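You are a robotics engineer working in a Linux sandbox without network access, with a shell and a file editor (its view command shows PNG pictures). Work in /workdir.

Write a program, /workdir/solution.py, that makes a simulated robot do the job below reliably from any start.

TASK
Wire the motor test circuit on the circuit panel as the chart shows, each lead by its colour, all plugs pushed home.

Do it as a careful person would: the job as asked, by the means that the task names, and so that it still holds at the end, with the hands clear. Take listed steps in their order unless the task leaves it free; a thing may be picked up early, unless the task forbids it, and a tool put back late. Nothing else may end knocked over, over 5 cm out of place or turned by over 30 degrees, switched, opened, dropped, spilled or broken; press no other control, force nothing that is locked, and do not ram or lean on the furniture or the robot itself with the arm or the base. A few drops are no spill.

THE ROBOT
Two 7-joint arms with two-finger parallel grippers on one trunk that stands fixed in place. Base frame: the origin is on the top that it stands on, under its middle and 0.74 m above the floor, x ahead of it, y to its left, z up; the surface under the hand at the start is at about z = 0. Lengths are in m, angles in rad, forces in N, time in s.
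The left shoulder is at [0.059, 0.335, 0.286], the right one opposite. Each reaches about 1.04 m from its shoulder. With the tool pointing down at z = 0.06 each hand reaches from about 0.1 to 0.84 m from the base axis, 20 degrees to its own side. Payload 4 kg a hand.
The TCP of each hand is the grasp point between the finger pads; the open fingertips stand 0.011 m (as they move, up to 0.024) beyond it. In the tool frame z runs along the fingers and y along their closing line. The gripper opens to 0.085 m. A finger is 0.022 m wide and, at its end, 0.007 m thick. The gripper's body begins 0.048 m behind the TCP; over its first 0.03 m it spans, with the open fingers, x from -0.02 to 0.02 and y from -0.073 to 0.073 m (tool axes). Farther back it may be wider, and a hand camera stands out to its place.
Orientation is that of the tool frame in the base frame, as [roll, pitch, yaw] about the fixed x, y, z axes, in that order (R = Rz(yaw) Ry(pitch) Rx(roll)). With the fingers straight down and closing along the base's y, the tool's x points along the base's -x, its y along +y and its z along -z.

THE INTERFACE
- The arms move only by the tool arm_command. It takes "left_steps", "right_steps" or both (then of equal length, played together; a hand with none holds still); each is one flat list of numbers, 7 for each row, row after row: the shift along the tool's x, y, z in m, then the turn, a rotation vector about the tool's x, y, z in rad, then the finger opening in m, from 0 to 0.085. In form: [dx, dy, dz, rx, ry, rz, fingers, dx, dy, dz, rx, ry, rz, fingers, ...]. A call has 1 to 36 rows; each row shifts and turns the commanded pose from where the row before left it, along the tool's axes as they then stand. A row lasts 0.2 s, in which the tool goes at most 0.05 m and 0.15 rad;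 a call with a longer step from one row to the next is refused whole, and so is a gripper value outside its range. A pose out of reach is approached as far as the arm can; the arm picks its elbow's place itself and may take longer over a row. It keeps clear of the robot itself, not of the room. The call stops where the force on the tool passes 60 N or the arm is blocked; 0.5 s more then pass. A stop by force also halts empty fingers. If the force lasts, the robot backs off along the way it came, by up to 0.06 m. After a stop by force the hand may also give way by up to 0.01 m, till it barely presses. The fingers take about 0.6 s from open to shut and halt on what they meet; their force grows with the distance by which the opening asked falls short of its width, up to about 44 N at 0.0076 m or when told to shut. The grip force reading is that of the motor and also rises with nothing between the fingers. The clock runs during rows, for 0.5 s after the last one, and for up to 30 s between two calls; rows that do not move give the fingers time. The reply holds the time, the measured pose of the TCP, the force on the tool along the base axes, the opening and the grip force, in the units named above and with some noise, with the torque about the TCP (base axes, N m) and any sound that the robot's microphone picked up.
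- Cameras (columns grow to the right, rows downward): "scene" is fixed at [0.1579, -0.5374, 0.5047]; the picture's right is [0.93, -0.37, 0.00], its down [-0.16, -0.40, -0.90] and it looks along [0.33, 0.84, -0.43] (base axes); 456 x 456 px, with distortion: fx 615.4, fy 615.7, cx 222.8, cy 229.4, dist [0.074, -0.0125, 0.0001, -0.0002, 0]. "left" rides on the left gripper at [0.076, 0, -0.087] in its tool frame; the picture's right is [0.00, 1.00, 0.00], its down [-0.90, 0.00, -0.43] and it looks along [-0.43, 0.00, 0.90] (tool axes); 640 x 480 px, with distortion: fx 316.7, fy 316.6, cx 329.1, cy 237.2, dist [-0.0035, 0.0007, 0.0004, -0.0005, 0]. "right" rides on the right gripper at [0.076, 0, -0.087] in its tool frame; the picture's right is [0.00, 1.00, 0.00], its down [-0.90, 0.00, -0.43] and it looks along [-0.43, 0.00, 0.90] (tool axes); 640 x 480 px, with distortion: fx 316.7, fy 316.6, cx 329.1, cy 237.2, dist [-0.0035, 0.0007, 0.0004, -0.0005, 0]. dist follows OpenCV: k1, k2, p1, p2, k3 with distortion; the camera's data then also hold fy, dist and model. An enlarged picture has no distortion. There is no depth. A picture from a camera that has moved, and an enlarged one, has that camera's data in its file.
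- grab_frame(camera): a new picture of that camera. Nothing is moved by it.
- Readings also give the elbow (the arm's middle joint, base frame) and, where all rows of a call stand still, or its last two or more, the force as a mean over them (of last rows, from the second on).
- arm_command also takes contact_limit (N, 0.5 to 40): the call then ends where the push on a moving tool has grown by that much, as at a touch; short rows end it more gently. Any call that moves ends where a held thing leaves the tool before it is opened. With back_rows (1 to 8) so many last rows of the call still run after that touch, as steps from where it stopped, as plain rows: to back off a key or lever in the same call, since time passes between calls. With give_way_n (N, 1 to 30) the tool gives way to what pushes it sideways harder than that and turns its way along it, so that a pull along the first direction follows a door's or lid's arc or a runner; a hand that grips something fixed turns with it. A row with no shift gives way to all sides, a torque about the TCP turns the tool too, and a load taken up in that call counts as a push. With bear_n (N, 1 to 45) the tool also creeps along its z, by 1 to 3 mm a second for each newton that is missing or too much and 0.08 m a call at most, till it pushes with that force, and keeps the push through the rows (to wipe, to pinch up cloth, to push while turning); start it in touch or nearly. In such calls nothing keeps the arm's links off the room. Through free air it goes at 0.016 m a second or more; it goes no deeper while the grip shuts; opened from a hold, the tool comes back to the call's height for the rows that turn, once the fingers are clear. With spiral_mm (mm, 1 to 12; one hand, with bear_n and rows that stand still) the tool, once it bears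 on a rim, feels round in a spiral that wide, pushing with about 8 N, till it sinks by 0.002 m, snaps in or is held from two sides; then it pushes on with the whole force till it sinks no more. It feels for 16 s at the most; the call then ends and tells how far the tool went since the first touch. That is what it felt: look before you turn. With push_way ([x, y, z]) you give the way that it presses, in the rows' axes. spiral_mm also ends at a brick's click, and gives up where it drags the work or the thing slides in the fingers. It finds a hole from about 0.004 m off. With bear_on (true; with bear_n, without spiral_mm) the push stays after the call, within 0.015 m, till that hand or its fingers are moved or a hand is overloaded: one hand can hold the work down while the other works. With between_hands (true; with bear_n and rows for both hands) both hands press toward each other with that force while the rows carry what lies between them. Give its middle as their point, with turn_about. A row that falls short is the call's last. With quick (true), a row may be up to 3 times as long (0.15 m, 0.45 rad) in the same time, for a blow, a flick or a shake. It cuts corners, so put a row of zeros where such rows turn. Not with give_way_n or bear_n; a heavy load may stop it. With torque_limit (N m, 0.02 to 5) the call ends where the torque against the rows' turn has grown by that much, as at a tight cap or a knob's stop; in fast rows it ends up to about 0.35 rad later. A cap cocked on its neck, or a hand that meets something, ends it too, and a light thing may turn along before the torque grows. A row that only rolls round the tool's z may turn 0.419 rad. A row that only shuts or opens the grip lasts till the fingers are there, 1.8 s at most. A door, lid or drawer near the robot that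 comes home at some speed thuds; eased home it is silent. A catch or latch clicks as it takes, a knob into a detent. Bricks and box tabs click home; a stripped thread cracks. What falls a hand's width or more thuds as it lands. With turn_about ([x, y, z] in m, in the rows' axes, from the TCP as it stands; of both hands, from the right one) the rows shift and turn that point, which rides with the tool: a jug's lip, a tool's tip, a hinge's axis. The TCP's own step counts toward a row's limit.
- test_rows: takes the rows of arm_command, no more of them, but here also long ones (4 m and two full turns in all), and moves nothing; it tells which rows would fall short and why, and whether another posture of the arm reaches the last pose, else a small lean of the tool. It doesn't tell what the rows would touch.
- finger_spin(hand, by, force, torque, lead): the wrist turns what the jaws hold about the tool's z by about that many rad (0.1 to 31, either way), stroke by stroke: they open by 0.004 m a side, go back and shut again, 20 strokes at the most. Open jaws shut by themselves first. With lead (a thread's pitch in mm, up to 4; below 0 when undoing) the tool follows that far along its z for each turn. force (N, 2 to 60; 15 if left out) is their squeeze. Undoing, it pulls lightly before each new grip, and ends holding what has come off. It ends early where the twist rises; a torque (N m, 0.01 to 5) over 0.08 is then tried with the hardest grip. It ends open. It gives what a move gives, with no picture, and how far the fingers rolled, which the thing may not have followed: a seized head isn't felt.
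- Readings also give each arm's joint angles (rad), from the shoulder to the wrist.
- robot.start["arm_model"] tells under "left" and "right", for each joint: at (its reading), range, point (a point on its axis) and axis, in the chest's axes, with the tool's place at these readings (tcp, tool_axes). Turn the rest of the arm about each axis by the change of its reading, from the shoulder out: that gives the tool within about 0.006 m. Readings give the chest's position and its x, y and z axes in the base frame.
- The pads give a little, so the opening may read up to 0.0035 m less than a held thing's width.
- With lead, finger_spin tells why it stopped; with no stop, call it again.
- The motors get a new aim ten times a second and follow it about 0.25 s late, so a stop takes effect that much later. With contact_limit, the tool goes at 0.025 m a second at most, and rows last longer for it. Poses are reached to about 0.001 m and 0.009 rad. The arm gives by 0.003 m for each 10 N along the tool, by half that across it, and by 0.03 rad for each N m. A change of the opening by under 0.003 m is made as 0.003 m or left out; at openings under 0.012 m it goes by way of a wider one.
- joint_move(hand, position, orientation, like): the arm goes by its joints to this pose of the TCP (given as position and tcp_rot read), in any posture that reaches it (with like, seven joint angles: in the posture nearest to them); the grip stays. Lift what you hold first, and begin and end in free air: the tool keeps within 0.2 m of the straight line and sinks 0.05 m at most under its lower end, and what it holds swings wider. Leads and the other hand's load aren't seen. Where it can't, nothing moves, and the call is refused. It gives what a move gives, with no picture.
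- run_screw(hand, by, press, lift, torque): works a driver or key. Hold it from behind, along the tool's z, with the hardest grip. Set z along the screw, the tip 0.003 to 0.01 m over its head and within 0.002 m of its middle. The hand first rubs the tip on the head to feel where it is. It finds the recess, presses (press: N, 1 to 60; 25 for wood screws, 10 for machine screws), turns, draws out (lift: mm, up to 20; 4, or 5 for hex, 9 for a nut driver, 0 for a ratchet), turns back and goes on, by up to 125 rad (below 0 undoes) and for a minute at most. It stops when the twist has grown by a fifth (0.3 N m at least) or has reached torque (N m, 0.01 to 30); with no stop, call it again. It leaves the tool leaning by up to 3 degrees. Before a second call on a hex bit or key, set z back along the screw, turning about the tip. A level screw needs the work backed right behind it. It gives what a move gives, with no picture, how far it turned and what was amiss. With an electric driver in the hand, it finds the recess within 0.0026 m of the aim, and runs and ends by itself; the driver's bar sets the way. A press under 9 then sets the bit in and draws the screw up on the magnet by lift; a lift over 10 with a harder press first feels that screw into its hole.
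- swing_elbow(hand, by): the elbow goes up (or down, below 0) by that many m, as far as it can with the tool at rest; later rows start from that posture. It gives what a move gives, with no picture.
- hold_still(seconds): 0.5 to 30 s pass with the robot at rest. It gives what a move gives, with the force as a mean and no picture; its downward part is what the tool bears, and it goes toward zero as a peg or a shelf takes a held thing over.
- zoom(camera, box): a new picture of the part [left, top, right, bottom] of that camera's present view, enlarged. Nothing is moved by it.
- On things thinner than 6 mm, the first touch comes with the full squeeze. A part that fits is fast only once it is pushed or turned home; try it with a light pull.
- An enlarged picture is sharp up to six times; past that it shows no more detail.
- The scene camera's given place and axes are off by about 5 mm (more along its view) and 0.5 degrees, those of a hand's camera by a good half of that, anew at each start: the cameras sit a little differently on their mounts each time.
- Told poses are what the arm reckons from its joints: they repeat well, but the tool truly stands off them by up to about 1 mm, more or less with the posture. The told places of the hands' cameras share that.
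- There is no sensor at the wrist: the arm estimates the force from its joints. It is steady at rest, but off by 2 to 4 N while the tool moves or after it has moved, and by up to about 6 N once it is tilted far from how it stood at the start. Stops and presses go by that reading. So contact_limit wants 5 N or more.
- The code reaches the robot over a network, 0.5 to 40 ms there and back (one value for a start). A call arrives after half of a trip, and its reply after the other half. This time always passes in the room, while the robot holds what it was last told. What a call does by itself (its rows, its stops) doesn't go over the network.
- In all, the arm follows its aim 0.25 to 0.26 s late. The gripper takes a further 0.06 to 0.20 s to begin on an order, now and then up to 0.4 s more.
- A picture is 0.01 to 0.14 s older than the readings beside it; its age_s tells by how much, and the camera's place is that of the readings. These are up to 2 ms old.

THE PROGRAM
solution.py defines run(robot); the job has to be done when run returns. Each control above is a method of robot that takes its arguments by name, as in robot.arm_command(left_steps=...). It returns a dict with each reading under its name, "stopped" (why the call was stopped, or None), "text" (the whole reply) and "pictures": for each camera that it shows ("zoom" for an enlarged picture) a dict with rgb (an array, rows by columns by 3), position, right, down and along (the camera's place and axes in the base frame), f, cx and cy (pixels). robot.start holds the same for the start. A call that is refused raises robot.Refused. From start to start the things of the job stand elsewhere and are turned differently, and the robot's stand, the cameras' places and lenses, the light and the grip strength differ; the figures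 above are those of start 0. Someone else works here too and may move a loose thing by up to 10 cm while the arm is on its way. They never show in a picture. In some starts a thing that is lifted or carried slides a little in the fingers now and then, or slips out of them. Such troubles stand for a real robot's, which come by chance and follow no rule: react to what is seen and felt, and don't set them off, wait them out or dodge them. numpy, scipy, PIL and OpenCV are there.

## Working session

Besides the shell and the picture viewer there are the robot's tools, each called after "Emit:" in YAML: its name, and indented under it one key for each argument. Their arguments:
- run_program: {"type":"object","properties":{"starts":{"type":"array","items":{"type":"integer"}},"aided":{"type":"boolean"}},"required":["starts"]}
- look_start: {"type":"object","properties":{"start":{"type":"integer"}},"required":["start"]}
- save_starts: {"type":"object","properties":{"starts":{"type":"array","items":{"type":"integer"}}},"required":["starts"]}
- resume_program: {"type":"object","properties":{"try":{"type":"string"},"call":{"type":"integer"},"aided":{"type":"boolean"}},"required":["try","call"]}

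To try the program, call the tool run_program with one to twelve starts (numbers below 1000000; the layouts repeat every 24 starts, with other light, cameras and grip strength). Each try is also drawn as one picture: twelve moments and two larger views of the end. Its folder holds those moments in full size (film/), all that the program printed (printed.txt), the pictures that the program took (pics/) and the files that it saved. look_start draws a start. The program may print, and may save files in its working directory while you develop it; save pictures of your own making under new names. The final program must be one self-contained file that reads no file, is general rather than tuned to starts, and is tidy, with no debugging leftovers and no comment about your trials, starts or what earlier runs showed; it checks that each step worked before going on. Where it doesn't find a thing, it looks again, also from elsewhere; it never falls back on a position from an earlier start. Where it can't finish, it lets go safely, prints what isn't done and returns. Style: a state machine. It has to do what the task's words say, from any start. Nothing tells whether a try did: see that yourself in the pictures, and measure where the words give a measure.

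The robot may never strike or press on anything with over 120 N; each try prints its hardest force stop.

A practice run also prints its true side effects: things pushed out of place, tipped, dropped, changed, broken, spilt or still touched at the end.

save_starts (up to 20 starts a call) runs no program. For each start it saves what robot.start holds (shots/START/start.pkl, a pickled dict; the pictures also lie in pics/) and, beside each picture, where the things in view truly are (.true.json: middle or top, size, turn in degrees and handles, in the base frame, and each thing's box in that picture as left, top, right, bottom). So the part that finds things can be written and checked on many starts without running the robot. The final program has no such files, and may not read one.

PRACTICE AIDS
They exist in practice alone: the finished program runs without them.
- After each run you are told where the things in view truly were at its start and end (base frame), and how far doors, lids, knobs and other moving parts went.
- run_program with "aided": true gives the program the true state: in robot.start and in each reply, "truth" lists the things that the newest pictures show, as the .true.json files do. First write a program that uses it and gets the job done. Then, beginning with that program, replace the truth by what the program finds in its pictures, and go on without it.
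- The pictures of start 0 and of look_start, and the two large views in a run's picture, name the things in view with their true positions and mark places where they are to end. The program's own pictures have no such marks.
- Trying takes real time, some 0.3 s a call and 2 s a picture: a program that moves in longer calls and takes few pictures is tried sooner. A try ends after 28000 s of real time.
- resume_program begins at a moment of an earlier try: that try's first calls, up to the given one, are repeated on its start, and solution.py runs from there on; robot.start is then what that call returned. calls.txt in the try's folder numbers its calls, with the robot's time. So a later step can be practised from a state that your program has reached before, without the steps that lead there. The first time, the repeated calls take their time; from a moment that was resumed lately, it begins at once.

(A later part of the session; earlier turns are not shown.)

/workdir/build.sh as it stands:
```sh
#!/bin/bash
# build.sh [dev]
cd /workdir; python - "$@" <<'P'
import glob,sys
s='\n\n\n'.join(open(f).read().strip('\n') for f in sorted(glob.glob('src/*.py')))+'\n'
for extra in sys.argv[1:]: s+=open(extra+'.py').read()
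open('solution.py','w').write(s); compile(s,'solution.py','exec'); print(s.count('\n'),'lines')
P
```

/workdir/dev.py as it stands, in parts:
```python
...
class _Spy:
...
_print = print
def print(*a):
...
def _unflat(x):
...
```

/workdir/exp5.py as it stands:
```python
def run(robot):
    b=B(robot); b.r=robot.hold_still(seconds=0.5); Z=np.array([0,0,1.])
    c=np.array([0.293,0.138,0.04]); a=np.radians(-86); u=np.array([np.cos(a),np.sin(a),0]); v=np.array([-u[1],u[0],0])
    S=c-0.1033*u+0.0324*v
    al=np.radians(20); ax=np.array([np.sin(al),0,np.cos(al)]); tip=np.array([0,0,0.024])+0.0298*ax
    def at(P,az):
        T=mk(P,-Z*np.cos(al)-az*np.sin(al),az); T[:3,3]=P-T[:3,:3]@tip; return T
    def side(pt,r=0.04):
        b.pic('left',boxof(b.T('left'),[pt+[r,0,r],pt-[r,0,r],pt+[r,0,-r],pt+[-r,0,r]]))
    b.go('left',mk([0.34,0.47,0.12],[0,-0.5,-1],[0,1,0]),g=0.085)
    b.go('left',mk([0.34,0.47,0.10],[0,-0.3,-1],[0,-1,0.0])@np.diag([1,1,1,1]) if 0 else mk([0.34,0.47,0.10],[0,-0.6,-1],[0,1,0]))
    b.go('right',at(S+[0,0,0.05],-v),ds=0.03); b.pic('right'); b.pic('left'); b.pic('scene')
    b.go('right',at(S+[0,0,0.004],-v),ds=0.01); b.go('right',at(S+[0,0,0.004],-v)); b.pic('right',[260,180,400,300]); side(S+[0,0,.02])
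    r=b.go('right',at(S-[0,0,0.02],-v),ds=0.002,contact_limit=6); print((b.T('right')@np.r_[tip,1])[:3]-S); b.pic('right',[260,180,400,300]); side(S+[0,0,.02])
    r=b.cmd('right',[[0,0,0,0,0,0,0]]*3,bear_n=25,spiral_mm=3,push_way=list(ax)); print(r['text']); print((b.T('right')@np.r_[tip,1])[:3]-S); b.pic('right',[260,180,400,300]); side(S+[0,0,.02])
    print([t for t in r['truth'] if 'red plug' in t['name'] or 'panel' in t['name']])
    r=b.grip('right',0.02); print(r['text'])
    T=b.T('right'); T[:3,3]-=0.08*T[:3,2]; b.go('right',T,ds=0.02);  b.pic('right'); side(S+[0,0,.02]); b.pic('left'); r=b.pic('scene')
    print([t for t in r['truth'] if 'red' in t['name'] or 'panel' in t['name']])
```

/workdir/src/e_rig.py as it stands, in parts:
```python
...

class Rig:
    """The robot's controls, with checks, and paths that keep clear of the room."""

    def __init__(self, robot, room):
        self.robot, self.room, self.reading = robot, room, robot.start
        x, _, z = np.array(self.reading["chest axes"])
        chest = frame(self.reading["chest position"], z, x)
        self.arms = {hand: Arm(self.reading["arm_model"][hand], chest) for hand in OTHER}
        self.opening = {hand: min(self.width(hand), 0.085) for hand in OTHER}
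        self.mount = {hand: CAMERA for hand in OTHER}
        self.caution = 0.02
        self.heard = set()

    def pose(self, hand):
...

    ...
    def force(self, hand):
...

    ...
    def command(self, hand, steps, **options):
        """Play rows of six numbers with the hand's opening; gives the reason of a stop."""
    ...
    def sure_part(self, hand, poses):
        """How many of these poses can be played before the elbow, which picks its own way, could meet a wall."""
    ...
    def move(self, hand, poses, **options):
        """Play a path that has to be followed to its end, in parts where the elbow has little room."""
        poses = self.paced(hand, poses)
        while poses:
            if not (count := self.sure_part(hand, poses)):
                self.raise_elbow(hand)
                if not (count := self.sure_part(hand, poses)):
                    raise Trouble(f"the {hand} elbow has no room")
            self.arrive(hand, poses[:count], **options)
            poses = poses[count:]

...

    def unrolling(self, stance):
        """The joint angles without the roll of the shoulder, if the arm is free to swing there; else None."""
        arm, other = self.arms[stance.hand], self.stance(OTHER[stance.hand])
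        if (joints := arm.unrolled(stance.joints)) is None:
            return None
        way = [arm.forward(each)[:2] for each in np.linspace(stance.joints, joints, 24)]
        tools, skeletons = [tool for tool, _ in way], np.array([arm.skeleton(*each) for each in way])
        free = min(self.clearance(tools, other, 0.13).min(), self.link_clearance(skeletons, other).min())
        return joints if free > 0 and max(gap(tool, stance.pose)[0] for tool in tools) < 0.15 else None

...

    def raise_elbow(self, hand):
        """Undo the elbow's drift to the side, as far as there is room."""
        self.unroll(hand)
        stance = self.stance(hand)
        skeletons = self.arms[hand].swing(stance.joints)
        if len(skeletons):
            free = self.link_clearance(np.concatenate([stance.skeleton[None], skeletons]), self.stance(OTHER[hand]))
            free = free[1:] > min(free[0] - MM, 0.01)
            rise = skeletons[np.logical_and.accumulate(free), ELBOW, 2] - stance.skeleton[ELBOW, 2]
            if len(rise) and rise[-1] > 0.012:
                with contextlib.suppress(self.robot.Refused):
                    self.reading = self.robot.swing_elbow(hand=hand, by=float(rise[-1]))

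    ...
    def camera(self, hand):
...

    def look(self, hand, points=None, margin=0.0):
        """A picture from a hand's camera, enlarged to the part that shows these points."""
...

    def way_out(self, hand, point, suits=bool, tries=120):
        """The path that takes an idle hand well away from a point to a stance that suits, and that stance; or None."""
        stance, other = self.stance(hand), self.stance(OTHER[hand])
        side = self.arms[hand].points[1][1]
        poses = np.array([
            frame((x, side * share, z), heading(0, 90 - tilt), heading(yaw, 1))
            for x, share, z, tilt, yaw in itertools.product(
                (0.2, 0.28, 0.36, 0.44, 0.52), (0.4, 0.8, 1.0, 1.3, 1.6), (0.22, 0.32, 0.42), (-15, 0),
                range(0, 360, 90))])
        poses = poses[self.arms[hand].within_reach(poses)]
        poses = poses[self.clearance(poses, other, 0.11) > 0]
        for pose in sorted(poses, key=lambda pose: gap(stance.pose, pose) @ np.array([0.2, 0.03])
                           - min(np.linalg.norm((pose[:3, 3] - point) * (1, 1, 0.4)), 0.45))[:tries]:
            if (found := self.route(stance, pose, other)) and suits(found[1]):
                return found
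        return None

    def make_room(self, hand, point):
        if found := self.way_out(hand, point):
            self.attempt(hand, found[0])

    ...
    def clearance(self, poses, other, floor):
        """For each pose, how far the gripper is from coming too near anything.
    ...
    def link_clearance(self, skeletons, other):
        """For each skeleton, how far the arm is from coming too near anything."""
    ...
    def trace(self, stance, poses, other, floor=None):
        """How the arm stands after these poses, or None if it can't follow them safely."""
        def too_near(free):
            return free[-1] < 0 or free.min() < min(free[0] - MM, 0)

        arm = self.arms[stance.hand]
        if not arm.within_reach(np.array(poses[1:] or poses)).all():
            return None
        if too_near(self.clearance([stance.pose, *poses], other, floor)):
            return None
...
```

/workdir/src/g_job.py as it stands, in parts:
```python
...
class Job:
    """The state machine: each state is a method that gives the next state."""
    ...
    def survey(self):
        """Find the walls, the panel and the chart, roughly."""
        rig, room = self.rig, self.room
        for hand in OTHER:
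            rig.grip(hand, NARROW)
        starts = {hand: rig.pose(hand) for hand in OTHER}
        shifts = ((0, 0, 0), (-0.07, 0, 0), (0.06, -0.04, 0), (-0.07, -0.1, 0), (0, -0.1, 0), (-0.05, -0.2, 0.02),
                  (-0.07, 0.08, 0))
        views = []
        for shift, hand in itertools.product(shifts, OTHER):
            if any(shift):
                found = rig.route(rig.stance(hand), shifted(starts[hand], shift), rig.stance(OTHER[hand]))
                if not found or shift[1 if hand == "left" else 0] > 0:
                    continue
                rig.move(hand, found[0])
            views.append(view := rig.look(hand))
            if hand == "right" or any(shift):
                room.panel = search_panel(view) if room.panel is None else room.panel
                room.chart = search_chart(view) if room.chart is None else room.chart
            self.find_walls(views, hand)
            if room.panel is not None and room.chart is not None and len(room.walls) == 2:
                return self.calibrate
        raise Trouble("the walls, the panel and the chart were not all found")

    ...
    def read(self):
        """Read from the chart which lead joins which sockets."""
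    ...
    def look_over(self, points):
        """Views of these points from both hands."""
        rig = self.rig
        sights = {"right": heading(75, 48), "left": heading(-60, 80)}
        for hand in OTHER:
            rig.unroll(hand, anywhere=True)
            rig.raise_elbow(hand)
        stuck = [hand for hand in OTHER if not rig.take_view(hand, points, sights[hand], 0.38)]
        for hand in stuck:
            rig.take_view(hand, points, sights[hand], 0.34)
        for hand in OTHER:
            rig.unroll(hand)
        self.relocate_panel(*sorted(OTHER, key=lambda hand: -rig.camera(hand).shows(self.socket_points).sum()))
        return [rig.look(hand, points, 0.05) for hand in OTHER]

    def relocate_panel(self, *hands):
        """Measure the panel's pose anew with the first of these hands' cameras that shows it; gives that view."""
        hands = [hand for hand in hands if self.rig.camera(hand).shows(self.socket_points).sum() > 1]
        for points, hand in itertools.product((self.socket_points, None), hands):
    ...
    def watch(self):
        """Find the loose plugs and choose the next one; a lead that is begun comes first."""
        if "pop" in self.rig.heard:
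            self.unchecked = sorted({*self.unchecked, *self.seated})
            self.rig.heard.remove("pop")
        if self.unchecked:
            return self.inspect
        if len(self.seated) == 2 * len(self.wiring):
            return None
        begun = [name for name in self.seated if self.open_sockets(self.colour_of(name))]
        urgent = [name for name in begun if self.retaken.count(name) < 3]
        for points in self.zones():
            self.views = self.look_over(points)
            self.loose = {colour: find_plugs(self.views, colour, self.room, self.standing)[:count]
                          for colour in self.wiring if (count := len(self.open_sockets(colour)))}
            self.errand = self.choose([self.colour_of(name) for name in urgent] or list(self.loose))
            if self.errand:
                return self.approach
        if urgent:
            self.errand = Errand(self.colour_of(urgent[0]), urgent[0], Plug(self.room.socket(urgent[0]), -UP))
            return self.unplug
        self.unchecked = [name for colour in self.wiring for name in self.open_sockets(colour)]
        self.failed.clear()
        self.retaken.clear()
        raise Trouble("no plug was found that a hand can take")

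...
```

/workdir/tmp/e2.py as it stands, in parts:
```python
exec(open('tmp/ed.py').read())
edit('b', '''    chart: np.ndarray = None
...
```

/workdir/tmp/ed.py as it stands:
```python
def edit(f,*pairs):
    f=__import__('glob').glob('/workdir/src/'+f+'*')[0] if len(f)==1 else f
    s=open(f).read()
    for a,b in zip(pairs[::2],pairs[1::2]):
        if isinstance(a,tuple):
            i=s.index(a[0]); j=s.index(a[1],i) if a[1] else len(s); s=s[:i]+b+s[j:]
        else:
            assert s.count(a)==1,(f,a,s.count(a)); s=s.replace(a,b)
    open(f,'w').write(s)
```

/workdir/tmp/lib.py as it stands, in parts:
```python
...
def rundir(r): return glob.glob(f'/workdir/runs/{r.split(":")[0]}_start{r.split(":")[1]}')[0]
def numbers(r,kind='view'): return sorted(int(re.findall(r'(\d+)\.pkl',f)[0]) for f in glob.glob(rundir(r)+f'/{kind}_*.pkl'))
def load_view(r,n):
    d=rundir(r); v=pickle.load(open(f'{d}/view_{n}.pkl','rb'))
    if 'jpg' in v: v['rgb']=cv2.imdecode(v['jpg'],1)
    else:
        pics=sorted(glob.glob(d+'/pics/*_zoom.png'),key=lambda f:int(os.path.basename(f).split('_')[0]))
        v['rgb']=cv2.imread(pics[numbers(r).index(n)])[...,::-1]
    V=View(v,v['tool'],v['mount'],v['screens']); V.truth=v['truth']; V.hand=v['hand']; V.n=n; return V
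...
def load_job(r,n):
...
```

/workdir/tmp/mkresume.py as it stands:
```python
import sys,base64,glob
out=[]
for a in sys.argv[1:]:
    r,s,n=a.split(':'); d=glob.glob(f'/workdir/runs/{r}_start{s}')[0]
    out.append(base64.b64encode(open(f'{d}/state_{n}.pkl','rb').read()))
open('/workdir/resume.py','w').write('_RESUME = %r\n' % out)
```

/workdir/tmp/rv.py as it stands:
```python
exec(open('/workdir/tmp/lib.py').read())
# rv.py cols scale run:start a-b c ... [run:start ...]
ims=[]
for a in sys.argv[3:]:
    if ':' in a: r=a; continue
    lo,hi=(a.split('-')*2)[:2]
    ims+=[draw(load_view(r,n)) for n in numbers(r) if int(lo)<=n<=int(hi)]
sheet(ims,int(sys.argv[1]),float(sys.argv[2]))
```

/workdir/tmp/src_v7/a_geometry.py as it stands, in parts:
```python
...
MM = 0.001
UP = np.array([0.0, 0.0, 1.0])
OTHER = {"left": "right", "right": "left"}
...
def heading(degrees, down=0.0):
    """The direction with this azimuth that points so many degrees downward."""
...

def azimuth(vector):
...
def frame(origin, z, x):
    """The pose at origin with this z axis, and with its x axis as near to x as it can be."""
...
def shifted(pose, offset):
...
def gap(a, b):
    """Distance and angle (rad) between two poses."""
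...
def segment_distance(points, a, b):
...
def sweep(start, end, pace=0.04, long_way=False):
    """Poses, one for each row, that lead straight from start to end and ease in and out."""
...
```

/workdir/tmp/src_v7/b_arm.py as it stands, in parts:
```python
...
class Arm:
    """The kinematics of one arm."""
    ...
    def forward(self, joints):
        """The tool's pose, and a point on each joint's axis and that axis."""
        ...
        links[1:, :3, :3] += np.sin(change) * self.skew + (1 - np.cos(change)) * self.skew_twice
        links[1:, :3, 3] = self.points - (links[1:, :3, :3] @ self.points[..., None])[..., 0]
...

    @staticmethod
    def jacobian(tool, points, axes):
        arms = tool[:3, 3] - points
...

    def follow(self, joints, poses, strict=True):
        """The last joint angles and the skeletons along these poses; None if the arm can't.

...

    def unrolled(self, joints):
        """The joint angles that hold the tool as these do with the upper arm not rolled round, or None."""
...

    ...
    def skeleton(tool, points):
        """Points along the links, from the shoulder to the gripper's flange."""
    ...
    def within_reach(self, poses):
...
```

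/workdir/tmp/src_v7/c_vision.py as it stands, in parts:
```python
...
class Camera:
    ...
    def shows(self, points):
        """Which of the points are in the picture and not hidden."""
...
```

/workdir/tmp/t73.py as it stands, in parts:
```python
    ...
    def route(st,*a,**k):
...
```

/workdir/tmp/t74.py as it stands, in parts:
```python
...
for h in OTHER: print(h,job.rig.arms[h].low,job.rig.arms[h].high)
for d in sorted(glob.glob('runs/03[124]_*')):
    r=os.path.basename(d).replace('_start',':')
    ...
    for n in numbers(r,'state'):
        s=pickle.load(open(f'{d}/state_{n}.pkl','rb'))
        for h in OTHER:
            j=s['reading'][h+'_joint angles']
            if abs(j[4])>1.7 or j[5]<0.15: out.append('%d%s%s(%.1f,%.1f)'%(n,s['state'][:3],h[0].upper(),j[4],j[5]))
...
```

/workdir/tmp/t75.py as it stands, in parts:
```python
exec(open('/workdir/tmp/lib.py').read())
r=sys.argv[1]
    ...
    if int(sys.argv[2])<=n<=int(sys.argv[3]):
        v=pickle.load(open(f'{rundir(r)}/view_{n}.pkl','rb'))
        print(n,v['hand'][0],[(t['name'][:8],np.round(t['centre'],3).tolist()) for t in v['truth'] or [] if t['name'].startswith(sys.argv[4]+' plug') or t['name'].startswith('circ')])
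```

View /workdir/tmp/a.png

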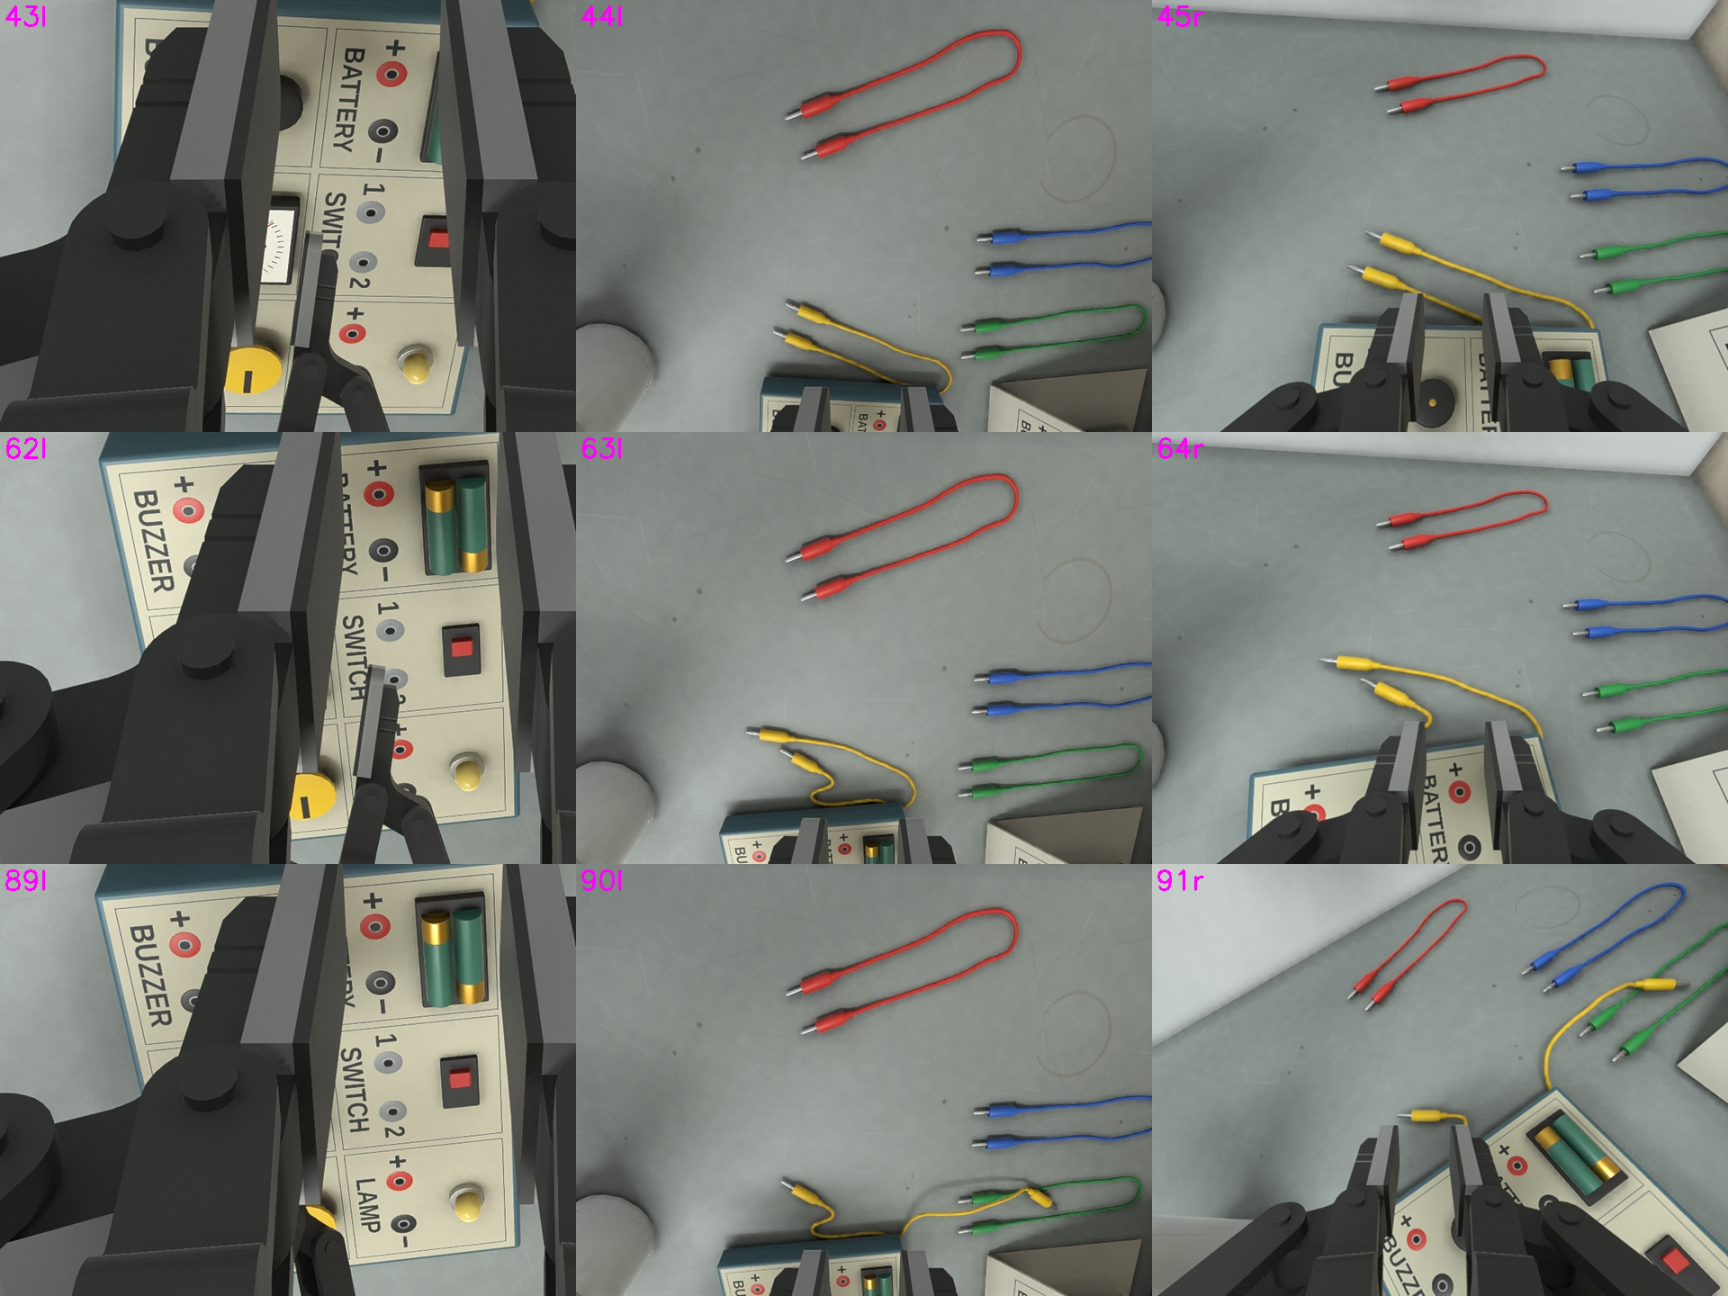

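```bash
cd /workdir && export OMP_NUM_THREADS=1 OPENBLAS_NUM_THREADS=1; awk '/^INSERT #331/{p=1} p{print}' runs/034_start127/log.txt | tail -32 | cut -c1-250; python - <<'E'
exec(open('/workdir/tmp/lib.py').read())
r='034:127'
for n in numbers(r):
    if n>=345:
        v=pickle.load(open(f'{rundir(r)}/view_{n}.pkl','rb'))
        print(n,[{k:x for k,x in t.items() if k not in('box','size','name')} for t in v['truth'] or [] if t['name']=='red plug' and t['centre'][1]<0.2])
# statistics: true final height of each plug against what was measured
import collections
H=collections.Counter()
for d in sorted(glob.glob('runs/03[124]_*')):
    r=os.path.basename(d).replace('_start',':')
    v=pickle.load(open(f'{d}/view_{numbers(r)[-1]}.pkl','rb'))
    zs=[t['centre'][2] for t in v['truth'] if t['name'].endswith(' plug')]
    for z in zs: H[round(z*1000,1)]+=1
print(sorted(H.items()))
E
cat src/d_plugs.py | sed -n '/^def standing_height/,/^def [a-z]*_[a-z]*(.*XXX/p' | head -40
```

```text
   held not seen
   wind 86
   panel [310.7 161.4] -77.8
   held not seen
   wind 86
   panel [310.7 161.6] -77.9
   held [ 3.1 37. ] ang 26 moved [-0.6  1.6] 6 m 0.42 w 10.7 err [-1.3  0.1  1.6] tilt 83/6
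   wind 99
   panel [310.8 161.3] -77.9
   held [ 3.1 37.2] ang 29 moved [0.  0.3] 3 m 0.51 w 10.7 err [-1.7 -0.9  0.7] tilt 85/2
   probe 1.0 -0.7 12.7
   feel True cam -3
  #356 arm_command:  ['heard: snap']
   home True n3 [-1.8 -0.4  0. ] F [2.4 4.  2.9]
LET_STAND #357 t=643
>> green plug is in MOTOR -
WATCH #360 t=648
   green MOTOR - [0.339 0.481 0.006] az 90 el 0 m 0.57 ('left', 1, 0, 0, 0, 0.007) True {'g': 1}
INSPECT #360 t=648
   make room left
   panel [311.1 161.5] -77.8
   stands red -1.5
   stands red 3.0
   stands blue 1.5
   stands blue 2.0
   stands yellow 1.5
   stands yellow 2.5
   stands green 1.0
   stands green 1.0
WATCH #371 t=658
   green MOTOR - [0.339 0.481 0.006] az 90 el 0 m 0.57 ('left', 1, 0, 0, 0, 0.007) True {'g': 1}
>> done: all plugs are home
345 [{'centre': [0.345, 0.151, 0.053], 'yaw': -72.0, 'tilt': 0, 'foot_top_z': [0.027, 0.079]}]
346 [{'centre': [0.345, 0.151, 0.053], 'yaw': -72.0, 'tilt': 0, 'foot_top_z': [0.027, 0.079]}]
348 [{'centre': [0.345, 0.151, 0.053], 'yaw': -72.0, 'tilt': 0, 'foot_top_z': [0.027, 0.079]}]
350 [{'centre': [0.345, 0.151, 0.053], 'yaw': -72.0, 'tilt': 0, 'foot_top_z': [0.027, 0.079]}]
351 [{'centre': [0.345, 0.151, 0.053], 'yaw': -72.0, 'tilt': 0, 'foot_top_z': [0.027, 0.079]}]
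363 [{'centre': [0.345, 0.151, 0.053], 'yaw': -72.0, 'tilt': 0, 'foot_top_z': [0.027, 0.079]}]
364 [{'centre': [0.345, 0.151, 0.053], 'yaw': -72.0, 'tilt': 0, 'foot_top_z': [0.027, 0.079]}]
365 [{'centre': [0.345, 0.151, 0.053], 'yaw': -72.0, 'tilt': 0, 'foot_top_z': [0.027, 0.079]}]
366 [{'centre': [0.345, 0.151, 0.053], 'yaw': -72.0, 'tilt': 0, 'foot_top_z': [0.027, 0.079]}]
367 [{'centre': [0.345, 0.151, 0.053], 'yaw': -72.0, 'tilt': 0, 'foot_top_z': [0.027, 0.079]}]
368 [{'centre': [0.345, 0.151, 0.053], 'yaw': -72.0, 'tilt': 0, 'foot_top_z': [0.027, 0.079]}]
369 [{'centre': [0.345, 0.151, 0.053], 'yaw': -72.0, 'tilt': 0, 'foot_top_z': [0.027, 0.079]}]
370 [{'centre': [0.345, 0.151, 0.053], 'yaw': -72.0, 'tilt': 0, 'foot_top_z': [0.027, 0.079]}]
371 [{'centre': [0.345, 0.151, 0.053], 'yaw': -72.0, 'tilt': 0, 'foot_top_z': [0.027, 0.079]}]
[(5.0, 1), (6.0, 4), (7.0, 1), (9.0, 1), (10.0, 1), (50.0, 204), (51.0, 2), (53.0, 1), (57.0, 1), (176.0, 1)]
def standing_height(view, colour, socket):
    """How far a plug that stands upright in a socket is from home; None if the view shows none."""
    aside = unit(np.cross(view.eye - socket, UP))
    heights, shifts = grid(np.arange(-0.002, PIN, MM / 2), np.arange(-2, 2.1, 0.5) * MM).reshape(-1, 3).T[:2]
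    matcher = Matcher([view], colour, Plug(socket + MM * UP, -UP), MM)
    if not matcher.parts:
        return None
    fronts = socket + np.outer(heights, UP) + np.outer(shifts, aside)
    scores = matcher(fronts, np.tile(-UP, (len(fronts), 1)))[0] - 10 * np.abs(heights)
    return heights[scores.argmax()] if scores.max() > 0.3 else None


def cord_across(views, socket):
    """The level way and the distance from a socket to a cord that lies across it in all these views, or None."""
    ways, distances = np.repeat(LIES[:24], 8, axis=0), np.tile(np.arange(8) * MM, 24)
    beside = np.multiply.outer(MM * np.r_[-13:-8, 9:14], np.cross(ways, UP))
    points = socket + 0.002 * UP + distances[:, None] * ways + beside
    scores = np.min([[view.sample(view.tint(colour), points).reshape(2, 5, -1).mean(1).min(0) for colour in COLOURS]
                     for view in views], axis=0).max(0)
    return (ways[scores.argmax()], distances[scores.argmax()]) if scores.max() > 0.45 else None


def free_side(view, plug):
    """The level way from a plug away from another that lies against it, or None if none does."""
    aside = unit(np.cross(plug.axis, UP))
    tint = np.max([view.tint(colour) for colour in COLOURS], axis=0)
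    strips = [plug.at(np.arange(-8, 23, 2) * MM)[:, None] + np.outer(sign * np.arange(8, 19) * MM, aside)
              for sign in (1, -1)]
    covered = [(view.sample(tint, strip).mean(1) > 0.62).mean() for strip in strips]
    return aside * np.sign(covered[1] - covered[0]) if max(covered) > 0.3 else None


def lifts(room, fronts, axes):
    """How far the front and the back of a sleeve, and the tip of the pin, are off the ground."""
    lift = room.ground_distance(np.stack([fronts, fronts - 0.022 * axes, fronts + (PIN - 0.002) * axes]))
    lift[:2] -= SLEEVE / 2 * np.sqrt(1 - np.minimum(axes[:, 2] ** 2, 1))
    lift[2] -= 0.002
    return lift
```

```bash
cd /workdir && export OMP_NUM_THREADS=1 OPENBLAS_NUM_THREADS=1; cat > tmp/t76.py <<'E'
exec(open('/workdir/tmp/lib.py').read())
# history of the true height of every plug that ends (or is at some time) between 50.5 and 60 mm and upright
for d in sorted(glob.glob('runs/03[0124]_*')+glob.glob('runs/02[5-9]_*')):
    r=os.path.basename(d).replace('_start',':')
    H={}
    for n in numbers(r):
        v=pickle.load(open(f'{d}/view_{n}.pkl','rb'))
        for t in v.get('truth') or []:
            if t['name'].endswith(' plug') and 0.0495<t['centre'][2]<0.06 and t.get('tilt',90)<10:
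                key=next((k for k in H if k[0]==t['name'] and np.hypot(k[1]-t['centre'][0],k[2]-t['centre'][1])<0.012),(t['name'],*t['centre'][:2]))
                h=H.setdefault(key,[])
                z=round(t['centre'][2]*1000)
                if not h or h[-1][1]!=z: h.append((n,z))
    for k,h in H.items():
        if any(z!=50 for _,z in h): print(r,k,h)
E
python tmp/t76.py; awk '/^INSERT #82/{p=1} p{print; n++} n>16{exit}' runs/034_start127/log.txt | cut -c1-330
```

```text
027:29 ('yellow plug', 0.285, -0.098) [(65, 51)]
027:29 ('green plug', 0.307, -0.051) [(384, 52)]
032:34 ('yellow plug', 0.269, -0.1) [(73, 51)]
032:53 ('red plug', 0.27, -0.128) [(323, 51)]
034:127 ('red plug', 0.345, 0.152) [(102, 52), (173, 53)]
INSERT #82 t=161
   wind 28
   panel [310.8 161.3] -77.8
   held [ 4.4 38.1] ang 16 moved [1.  0.2] 1 m 0.48 w 10.7 err [-0.3 -0.2  0.4] tilt 89/1
   probe -0.2 0.5 12.3
   feel True cam -108
  #94 arm_command:  ['heard: snap']
   home True n3 [-0.3 -0.1  1. ] F [2.8 7.5 1.7]
LET_STAND #95 t=186
>> red plug is in SWITCH 2
WATCH #99 t=193
   panel [312.5 161. ] -77.7
   blue METER - [0.493 0.443 0.006] az 177 el 0 m 0.64 ('left', 1, 0, 0, 0, 0.007) True {'y': 2, 'g': 2, 'b': 2}
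APPROACH #104 t=204
   [0.492 0.443 0.006] az 177 el 0 m 0.63 err [ 0.6  0.1 -0.5] tilt 0/90
PICK #106 t=208
   w 10.7
```

```bash
cd /workdir && sed -n 88,97p runs/034_start127/calls.txt; grep -h "home True" runs/03[124]_*/log.txt | sed 's/[][]/ /g' | awk '{f=sqrt($8^2+$9^2); printf "%s %.0f\n",$3,f}' | sort | uniq -c | sort -k2,2 -k3,3n | awk '{printf "%s:%sN x%s; ",$2,$3,$1}'; echo; awk '/^INSERT #5[0-9] /{p=1} p&&/home/{print; exit}' runs/032_start34/log.txt;  awk '/^INSERT #(29|30|31)[0-9] /{p=1} p&&/home/{print; exit}' runs/032_start53/log.txt; cat > expB.py <<'E'


def run(robot):
    spy = _Spy(robot)
    s = min((_unflat(_pickle.loads(__import__('base64').b64decode(x))) for x in _RESUME), key=lambda s: abs(s['reading']['t'] - robot.start['t']))
    spy.start = {**s['reading'], **robot.start, 'arm_model': s['model']}; spy.n = s['n']
    job = Job(spy)
    job.__dict__.update(s['job']); job.rig.room = job.planner.room = job.room; job.rig.mount = s['mount']; job.rig.opening = s['opening']
    rig = job.rig; hand = job.holder
    def tell(tag):
        r = robot.grab_frame(camera=hand)
        _print(tag, (rig.pose(hand)[:3, 3] * 1000).round(1), rig.force(hand), rig.reading[hand + '_wrist_torque'], [(t['centre'], t['tilt']) for t in r['truth'] if t['name'] == 'red plug' and t['centre'][1] < 0.2], rig.reading['text'].split('\n')[-1][:200])
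    tell('start')
    still, way = [np.zeros(6)] * 8, job.held.axis.tolist()
    for f in (26, 26, 2, 26, 2):
        rig.command(hand, still, bear_n=f, push_way=way, give_way_n=2); tell(f)
E
python tmp/mkresume.py 034:127:95; ./build.sh dev resume expB
```

```text
88 173.3 s zoom
89 175.1 s arm_command
90 176.0 s arm_command
91 178.0 s arm_command
92 180.1 s arm_command
93 182.2 s arm_command
94 184.4 s arm_command
95 186.5 s arm_command
96 188.1 s arm_command
97 190.4 s arm_command
n1:0N x3; n1:1N x4; n1:2N x14; n1:3N x24; n1:4N x11; n1:5N x4; n1:6N x1; n2:0N x1; n2:1N x10; n2:2N x26; n2:3N x32; n2:4N x26; n2:5N x28; n2:6N x18; n2:7N x10; n2:8N x1; n3:3N x3; n3:4N x3; n3:5N x1; n3:6N x2; n3:7N x1; n3:8N x2; n4:4N x1; 
   home True n1 [-0.2  0.5  1.9] F [-1.9 -1.8  3.5]
   home True n1 [ 0.3 -0.2  2. ] F [1.7 0.6 0.2]
2600 lines
```

Emit:
resume_program:
  try: "runs/034_start127"
  call: 94
  aided: true

```text
start 127: the program ran to its end; ended at 195 s after 11 calls; force stops 0; side effects: cp red a is still touched; picture: runs/035_start127/film.png
truly, at the start (base frame, m): red patch lead middle [0.362, 0.492, 0.005]; red plug middle [0.252, 0.489, 0.006], turned -79.0 degrees; red plug middle [0.259, 0.456, 0.006], turned -79.0 degrees; yellow patch lead middle [0.5, 0.539, 0.002]; yellow plug middle [0.391, 0.523, 0.006], turned -72.0 degrees; yellow plug middle [0.401, 0.49, 0.006], turned -72.0 degrees; blue patch lead middle [0.609, 0.419, 0.002]; blue plug middle [0.501, 0.442, 0.006], turned -93.0 degrees; blue plug middle [0.499, 0.408, 0.006], turned -93.0 degrees; green patch lead middle [0.36, 0.382, 0.002]; green plug middle [0.249, 0.389, 0.006], turned -85.0 degrees; green plug middle [0.252, 0.355, 0.006], turned -85.0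 degrees; wiring chart middle [0.59, 0.02, 0.133], turned -83.0 degrees; circuit panel middle [0.311, 0.161, 0.028], turned -78.0 degrees
truly, at the end (base frame, m): red patch lead middle [0.338, 0.192, 0.07]; red plug middle [0.345, 0.152, 0.052], turned -81.0 degrees; red plug middle [0.32, 0.268, 0.05], turned -64.0 degrees; yellow patch lead middle [0.5, 0.539, 0.002]; yellow plug middle [0.391, 0.523, 0.006], turned -72.0 degrees; yellow plug middle [0.401, 0.49, 0.006], turned -72.0 degrees; blue patch lead middle [0.609, 0.419, 0.002]; blue plug middle [0.501, 0.442, 0.006], turned -93.0 degrees; blue plug middle [0.499, 0.408, 0.006], turned -93.0 degrees; green patch lead middle [0.36, 0.382, 0.002]; green plug middle [0.249, 0.389, 0.006], turned -85.0 degrees; green plug middle [0.252, 0.355, 0.006], turned -85.0 degrees; circuit panel middle [0.311, 0.161, 0.028], turned -78.0 degrees; wiring chart middle [0.59, 0.02, 0.133], turned -83.0 degrees
start [343.4 146.6  78.2] [-2.   1.2 24.5] [-0.07, -0.23, -0.14] [([0.345, 0.152, 0.051], 4)] heard: snap
26 [343.3 147.   75.8] [-2.9  1.5 24.9] [-0.01, -0.2, -0.11] [([0.345, 0.153, 0.051], 4)] head pan, tilt: [0.546, 0.901]
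26 [343.3 146.9  75.4] [-1.4  1.  26.7] [-0.16, -0.02, -0.01] [([0.345, 0.153, 0.051], 4)] head pan, tilt: [0.546, 0.901]
2 [342.6 144.6  76.1] [0.6 1.8 2.2] [0.02, -0.29, -0.09] [([0.345, 0.151, 0.052], 1)] head pan, tilt: [0.546, 0.901]
26 [343.1 146.2  74.5] [-2.7 -1.3 25.9] [0.04, -0.32, -0.15] [([0.345, 0.152, 0.051], 4)] head pan, tilt: [0.546, 0.901]
2 [342.9 145.8  75. ] [2.2 2.7 3.7] [-0.17, -0.1, -0.22] [([0.345, 0.152, 0.052], 2)] head pan, tilt: [0.546, 0.901]
```

```bash
cd /workdir && export OMP_NUM_THREADS=1 OPENBLAS_NUM_THREADS=1; python tmp/rv.py 3 0.9 034:127 82-89 034:127 363-365; ls runs/035_start127/pics | grep png
```

```text
118_right.png
120_right.png
123_right.png
125_right.png
127_right.png
129_right.png
```

View /workdir/tmp/a.png

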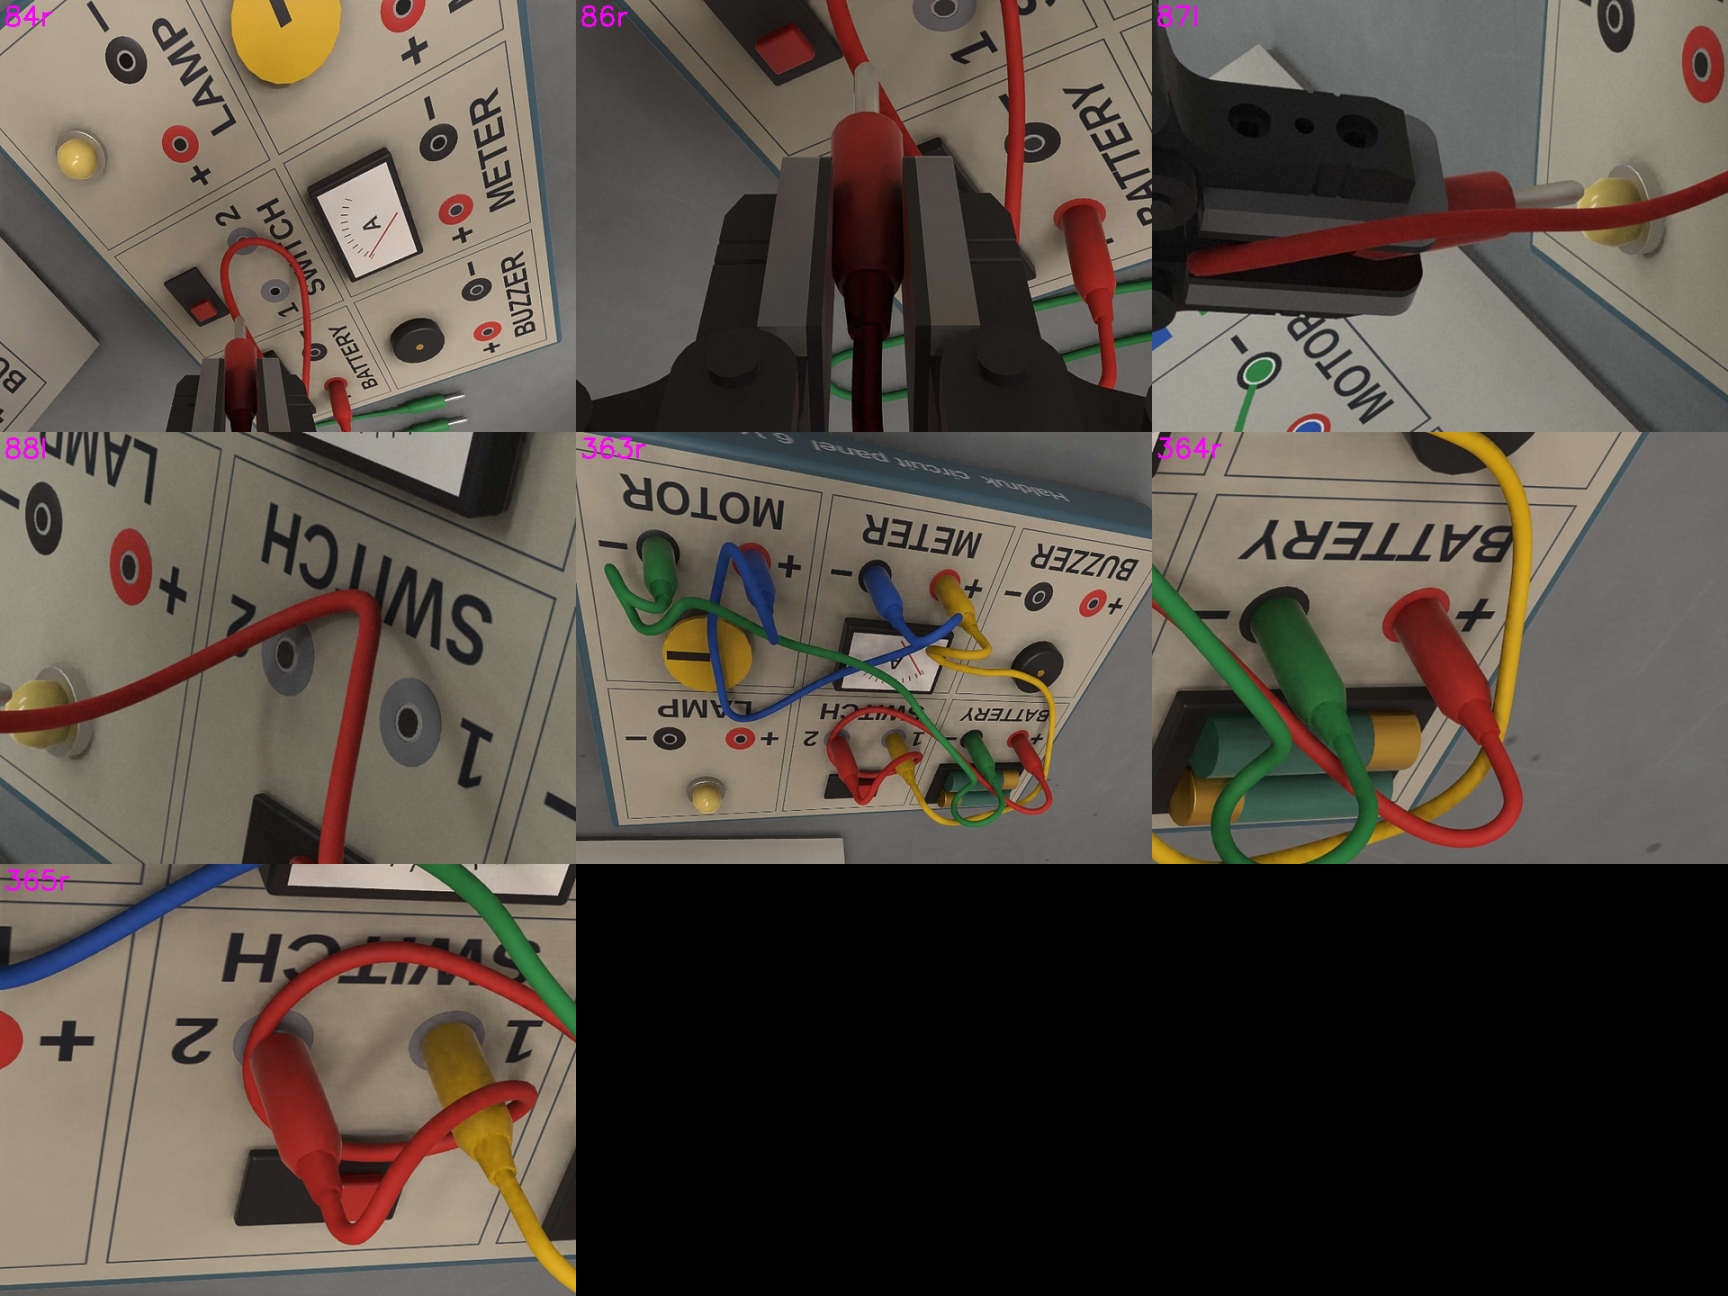

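```bash
cd /workdir && export OMP_NUM_THREADS=1 OPENBLAS_NUM_THREADS=1; python - <<'E'
exec(open('tmp/ed.py').read())
edit('b', ('    def unrolled(self, joints):', '    @staticmethod\n    def skeleton'), '''    def unrolled(self, pose):
        """The joint angles that hold the tool at a pose with no link rolled round, or None."""
        wrist = pose[:3, 3] - 0.31 * pose[:3, 2]
        seed = np.array([np.radians(azimuth(wrist - self.points[1])), 0.3, 0, 1.8, 0, 1, 0])
        followed = self.follow(seed, sweep(self.forward(seed)[0], pose), strict=False)
        return followed[0] if followed and self.roll(followed[0]) < 0.9 else None

    @staticmethod
    def is_flipped(joints):
        """Whether the forearm is rolled round so far that the wrist has little range left."""
        return abs(joints[4]) > (1.6 if joints[5] < 0.1 else 2.45)

    @classmethod
    def roll(cls, joints):
        """How far the upper arm is rolled round or laid back, or the forearm flipped; over 1 it hampers the arm."""
        return max(abs(joints[2]), -1.5 * joints[1], 2 * cls.is_flipped(joints))

''')
edit('e', ('    def unrolling(self, stance):', '    def raise_elbow'), '''    def unrolling(self, stance, pose):
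        """The joint angles for a pose with no link rolled round, if the arm is free to swing there; else None."""
        arm, other = self.arms[stance.hand], self.stance(OTHER[stance.hand])
        if (joints := arm.unrolled(pose)) is None:
            return None
        way = [arm.forward(each)[:2] for each in np.linspace(stance.joints, joints, 24)]
        tools, skeletons = np.array([tool for tool, _ in way]), np.array([arm.skeleton(*each) for each in way])
        places = tools[:, :3, 3]
        if segment_distance(places, *places[[0, -1]]).max() > 0.15 or places[[0, -1], 2].min() > places[:, 2].min() + 0.04:
            return None
        if too_near(self.clearance(tools, other, 0.13)) or too_near(self.link_clearance(skeletons, other)):
            return None
        return joints

    def unroll(self, hand, anywhere=False):
        """Swing an empty hand's arm back by its joints if a link has rolled round toward its stops.

        With anywhere, the hand may go to a resting place for that.
        """
        stance = self.stance(hand)
        if Arm.roll(stance.joints) < 1 or not self.opening[hand]:
            return
        poses = [shifted(stance.pose, 0.04 * UP)]
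        if anywhere and Arm.roll(stance.joints) > 1.3:
            poses += sorted(self.resting_places(hand), key=lambda pose: gap(stance.pose, pose) @ np.array([1, 0.1]))
        for pose in poses:
            if (joints := self.unrolling(stance, pose)) is not None:
                with contextlib.suppress(self.robot.Refused):
                    self.reading = self.robot.joint_move(
                        hand=hand, position=pose[:3, 3].tolist(), like=joints.tolist(),
                        orientation=Rotation.from_matrix(pose[:3, :3]).as_euler("xyz").tolist())
                    return

''',
('    def way_out(self', '    def make_room'), '''    def resting_places(self, hand):
        """Free poses for an idle hand, with its tool pointing about down."""
        side = self.arms[hand].points[1][1]
        poses = np.array([
            frame((x, side * share, z), heading(0, 90 - tilt), heading(yaw, 1))
            for x, share, z, tilt, yaw in itertools.product(
                (0.2, 0.28, 0.36, 0.44, 0.52), (0.4, 0.8, 1.0, 1.3, 1.6), (0.22, 0.32, 0.42), (-15, 0),
                range(0, 360, 90))])
        poses = poses[self.arms[hand].within_reach(poses)]
        return poses[self.clearance(poses, self.stance(OTHER[hand]), 0.11) > 0]

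    def way_out(self, hand, point):
        """The path that takes an idle hand well away from a point, and its stance there; or None."""
        stance, other = self.stance(hand), self.stance(OTHER[hand])
        poses = sorted(self.resting_places(hand), key=lambda pose: gap(stance.pose, pose) @ np.array([0.2, 0.03])
                       - min(np.linalg.norm((pose[:3, 3] - point) * (1, 1, 0.4)), 0.45))
        return next(filter(None, (self.route(stance, pose, other) for pose in poses[:120])), None)

''',
'''        def too_near(free):
            return free[-1] < 0 or free.min() < min(free[0] - MM, 0)

''', '',
'''class Rig:
''', '''def too_near(free):
    """Whether a path with these clearances ends too near to something, or gets nearer to it than it began."""
    return free[-1] < 0 or free.min() < min(free[0] - MM, 0)


class Rig:
''',
'''                self.raise_elbow(hand)
                if not (count := self.sure_part(hand, poses)):
''', '''                self.raise_elbow(hand)
                poses[:1] = sweep(self.pose(hand), poses[0])
                if not (count := self.sure_part(hand, poses)):
''')
edit('g', '''        for hand in OTHER:
            rig.unroll(hand)
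        self.relocate_panel(*sorted(OTHER, key=lambda hand: -rig.camera(hand).shows(self.socket_points).sum()))
        return [rig.look(hand, points, 0.05) for hand in OTHER]
''', '''        self.relocate_panel(*sorted(OTHER, key=lambda hand: -rig.camera(hand).shows(self.socket_points).sum()))
        views = [rig.look(hand, points, 0.05) for hand in OTHER]
        for hand in OTHER:
            rig.unroll(hand, anywhere=True)
        return views
''')
E
cat > tmp/t77.py <<'E'
exec(open('/workdir/tmp/lib.py').read())
for d in sorted(glob.glob('runs/03[124]_*')):
    r=os.path.basename(d).replace('_start',':'); out=[]; last={}
    for n in numbers(r,'state'):
        s=pickle.load(open(f'{d}/state_{n}.pkl','rb'))
        if s['state'] not in('watch','approach'): continue
        for h in OTHER:
            j=np.array(s['reading'][h+'_joint angles'])
            if Arm.roll(j)>1.3 and np.abs(j-last.get(h,0)).max()>0.2:
                last[h]=j; job=load_job(r,n); rig=job.rig; got=[]
                rig.robot.joint_move=lambda **k: got.append(k) or rig.reading
                t=time.time(); rig.unroll(h,anywhere=True)
                out.append('%d%s(%.1f,%.1f,%.1f)%s/%.0fs'%(n,h[0].upper(),j[1],j[2],j[4],'%.2f'%np.linalg.norm(got[0]['position']-rig.pose(h)[:3,3]) if got else 'NONE',time.time()-t))
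    print(r,' '.join(out))
E
python tmp/t77.py
```

```text
031:30 102L(-1.4,-0.8,-0.5)0.25/0s 110L(0.5,-1.8,0.7)0.04/0s
031:32 170L(1.2,-1.3,0.4)NONE/2s
031:45 128L(1.4,1.9,-0.5)0.25/1s 668L(-0.9,-0.7,-0.8)0.07/0s
031:52 328R(0.2,1.3,-0.7)0.04/0s 371R(-0.1,1.4,0.6)0.04/0s
031:58 307R(0.2,1.4,-0.3)0.00/0s 404R(-1.2,1.5,0.5)0.34/2s 422R(-1.0,1.8,0.3)0.32/1s 1335R(0.6,-1.4,0.7)0.00/0s
031:59 65R(0.1,1.6,-0.4)0.04/0s 369R(-0.9,1.2,0.8)0.04/0s
031:61 
031:71 396R(-1.0,1.2,0.7)NONE/3s 401R(-1.4,1.0,1.5)0.21/0s 505R(-1.1,1.1,0.4)0.03/0s
032:34 25L(-0.6,-2.2,-0.4)0.08/0s
032:41 224L(0.6,-1.9,0.3)0.13/0s
032:46 
032:53 36R(-1.0,1.8,0.5)0.21/0s 73R(-1.0,1.7,0.4)NONE/3s 78R(-1.1,1.6,0.5)NONE/3s 121R(-1.1,1.2,1.0)0.04/0s 357R(0.2,1.6,0.1)0.04/0s
032:69 205L(-0.4,-1.8,0.4)NONE/2s 525L(-1.2,-1.3,-0.9)NONE/3s
032:76 24L(0.0,-2.4,-0.1)0.00/0s 66R(0.5,1.3,-0.6)0.02/0s
032:82 
032:95 25L(-0.5,-2.4,-0.4)0.16/0s 273R(0.4,2.0,-0.6)0.10/0s
034:120 
034:121 
034:122 
034:123 
034:127 
034:129 
034:132 272L(0.3,-2.5,0.8)0.13/0s
034:134 55R(0.7,-0.6,2.8)NONE/2s
034:135 45R(0.7,-0.6,2.8)NONE/2s 85R(0.3,-1.7,0.3)0.04/0s
034:136 95L(-1.1,-1.8,-0.0)NONE/2s
034:138 
034:139 
```

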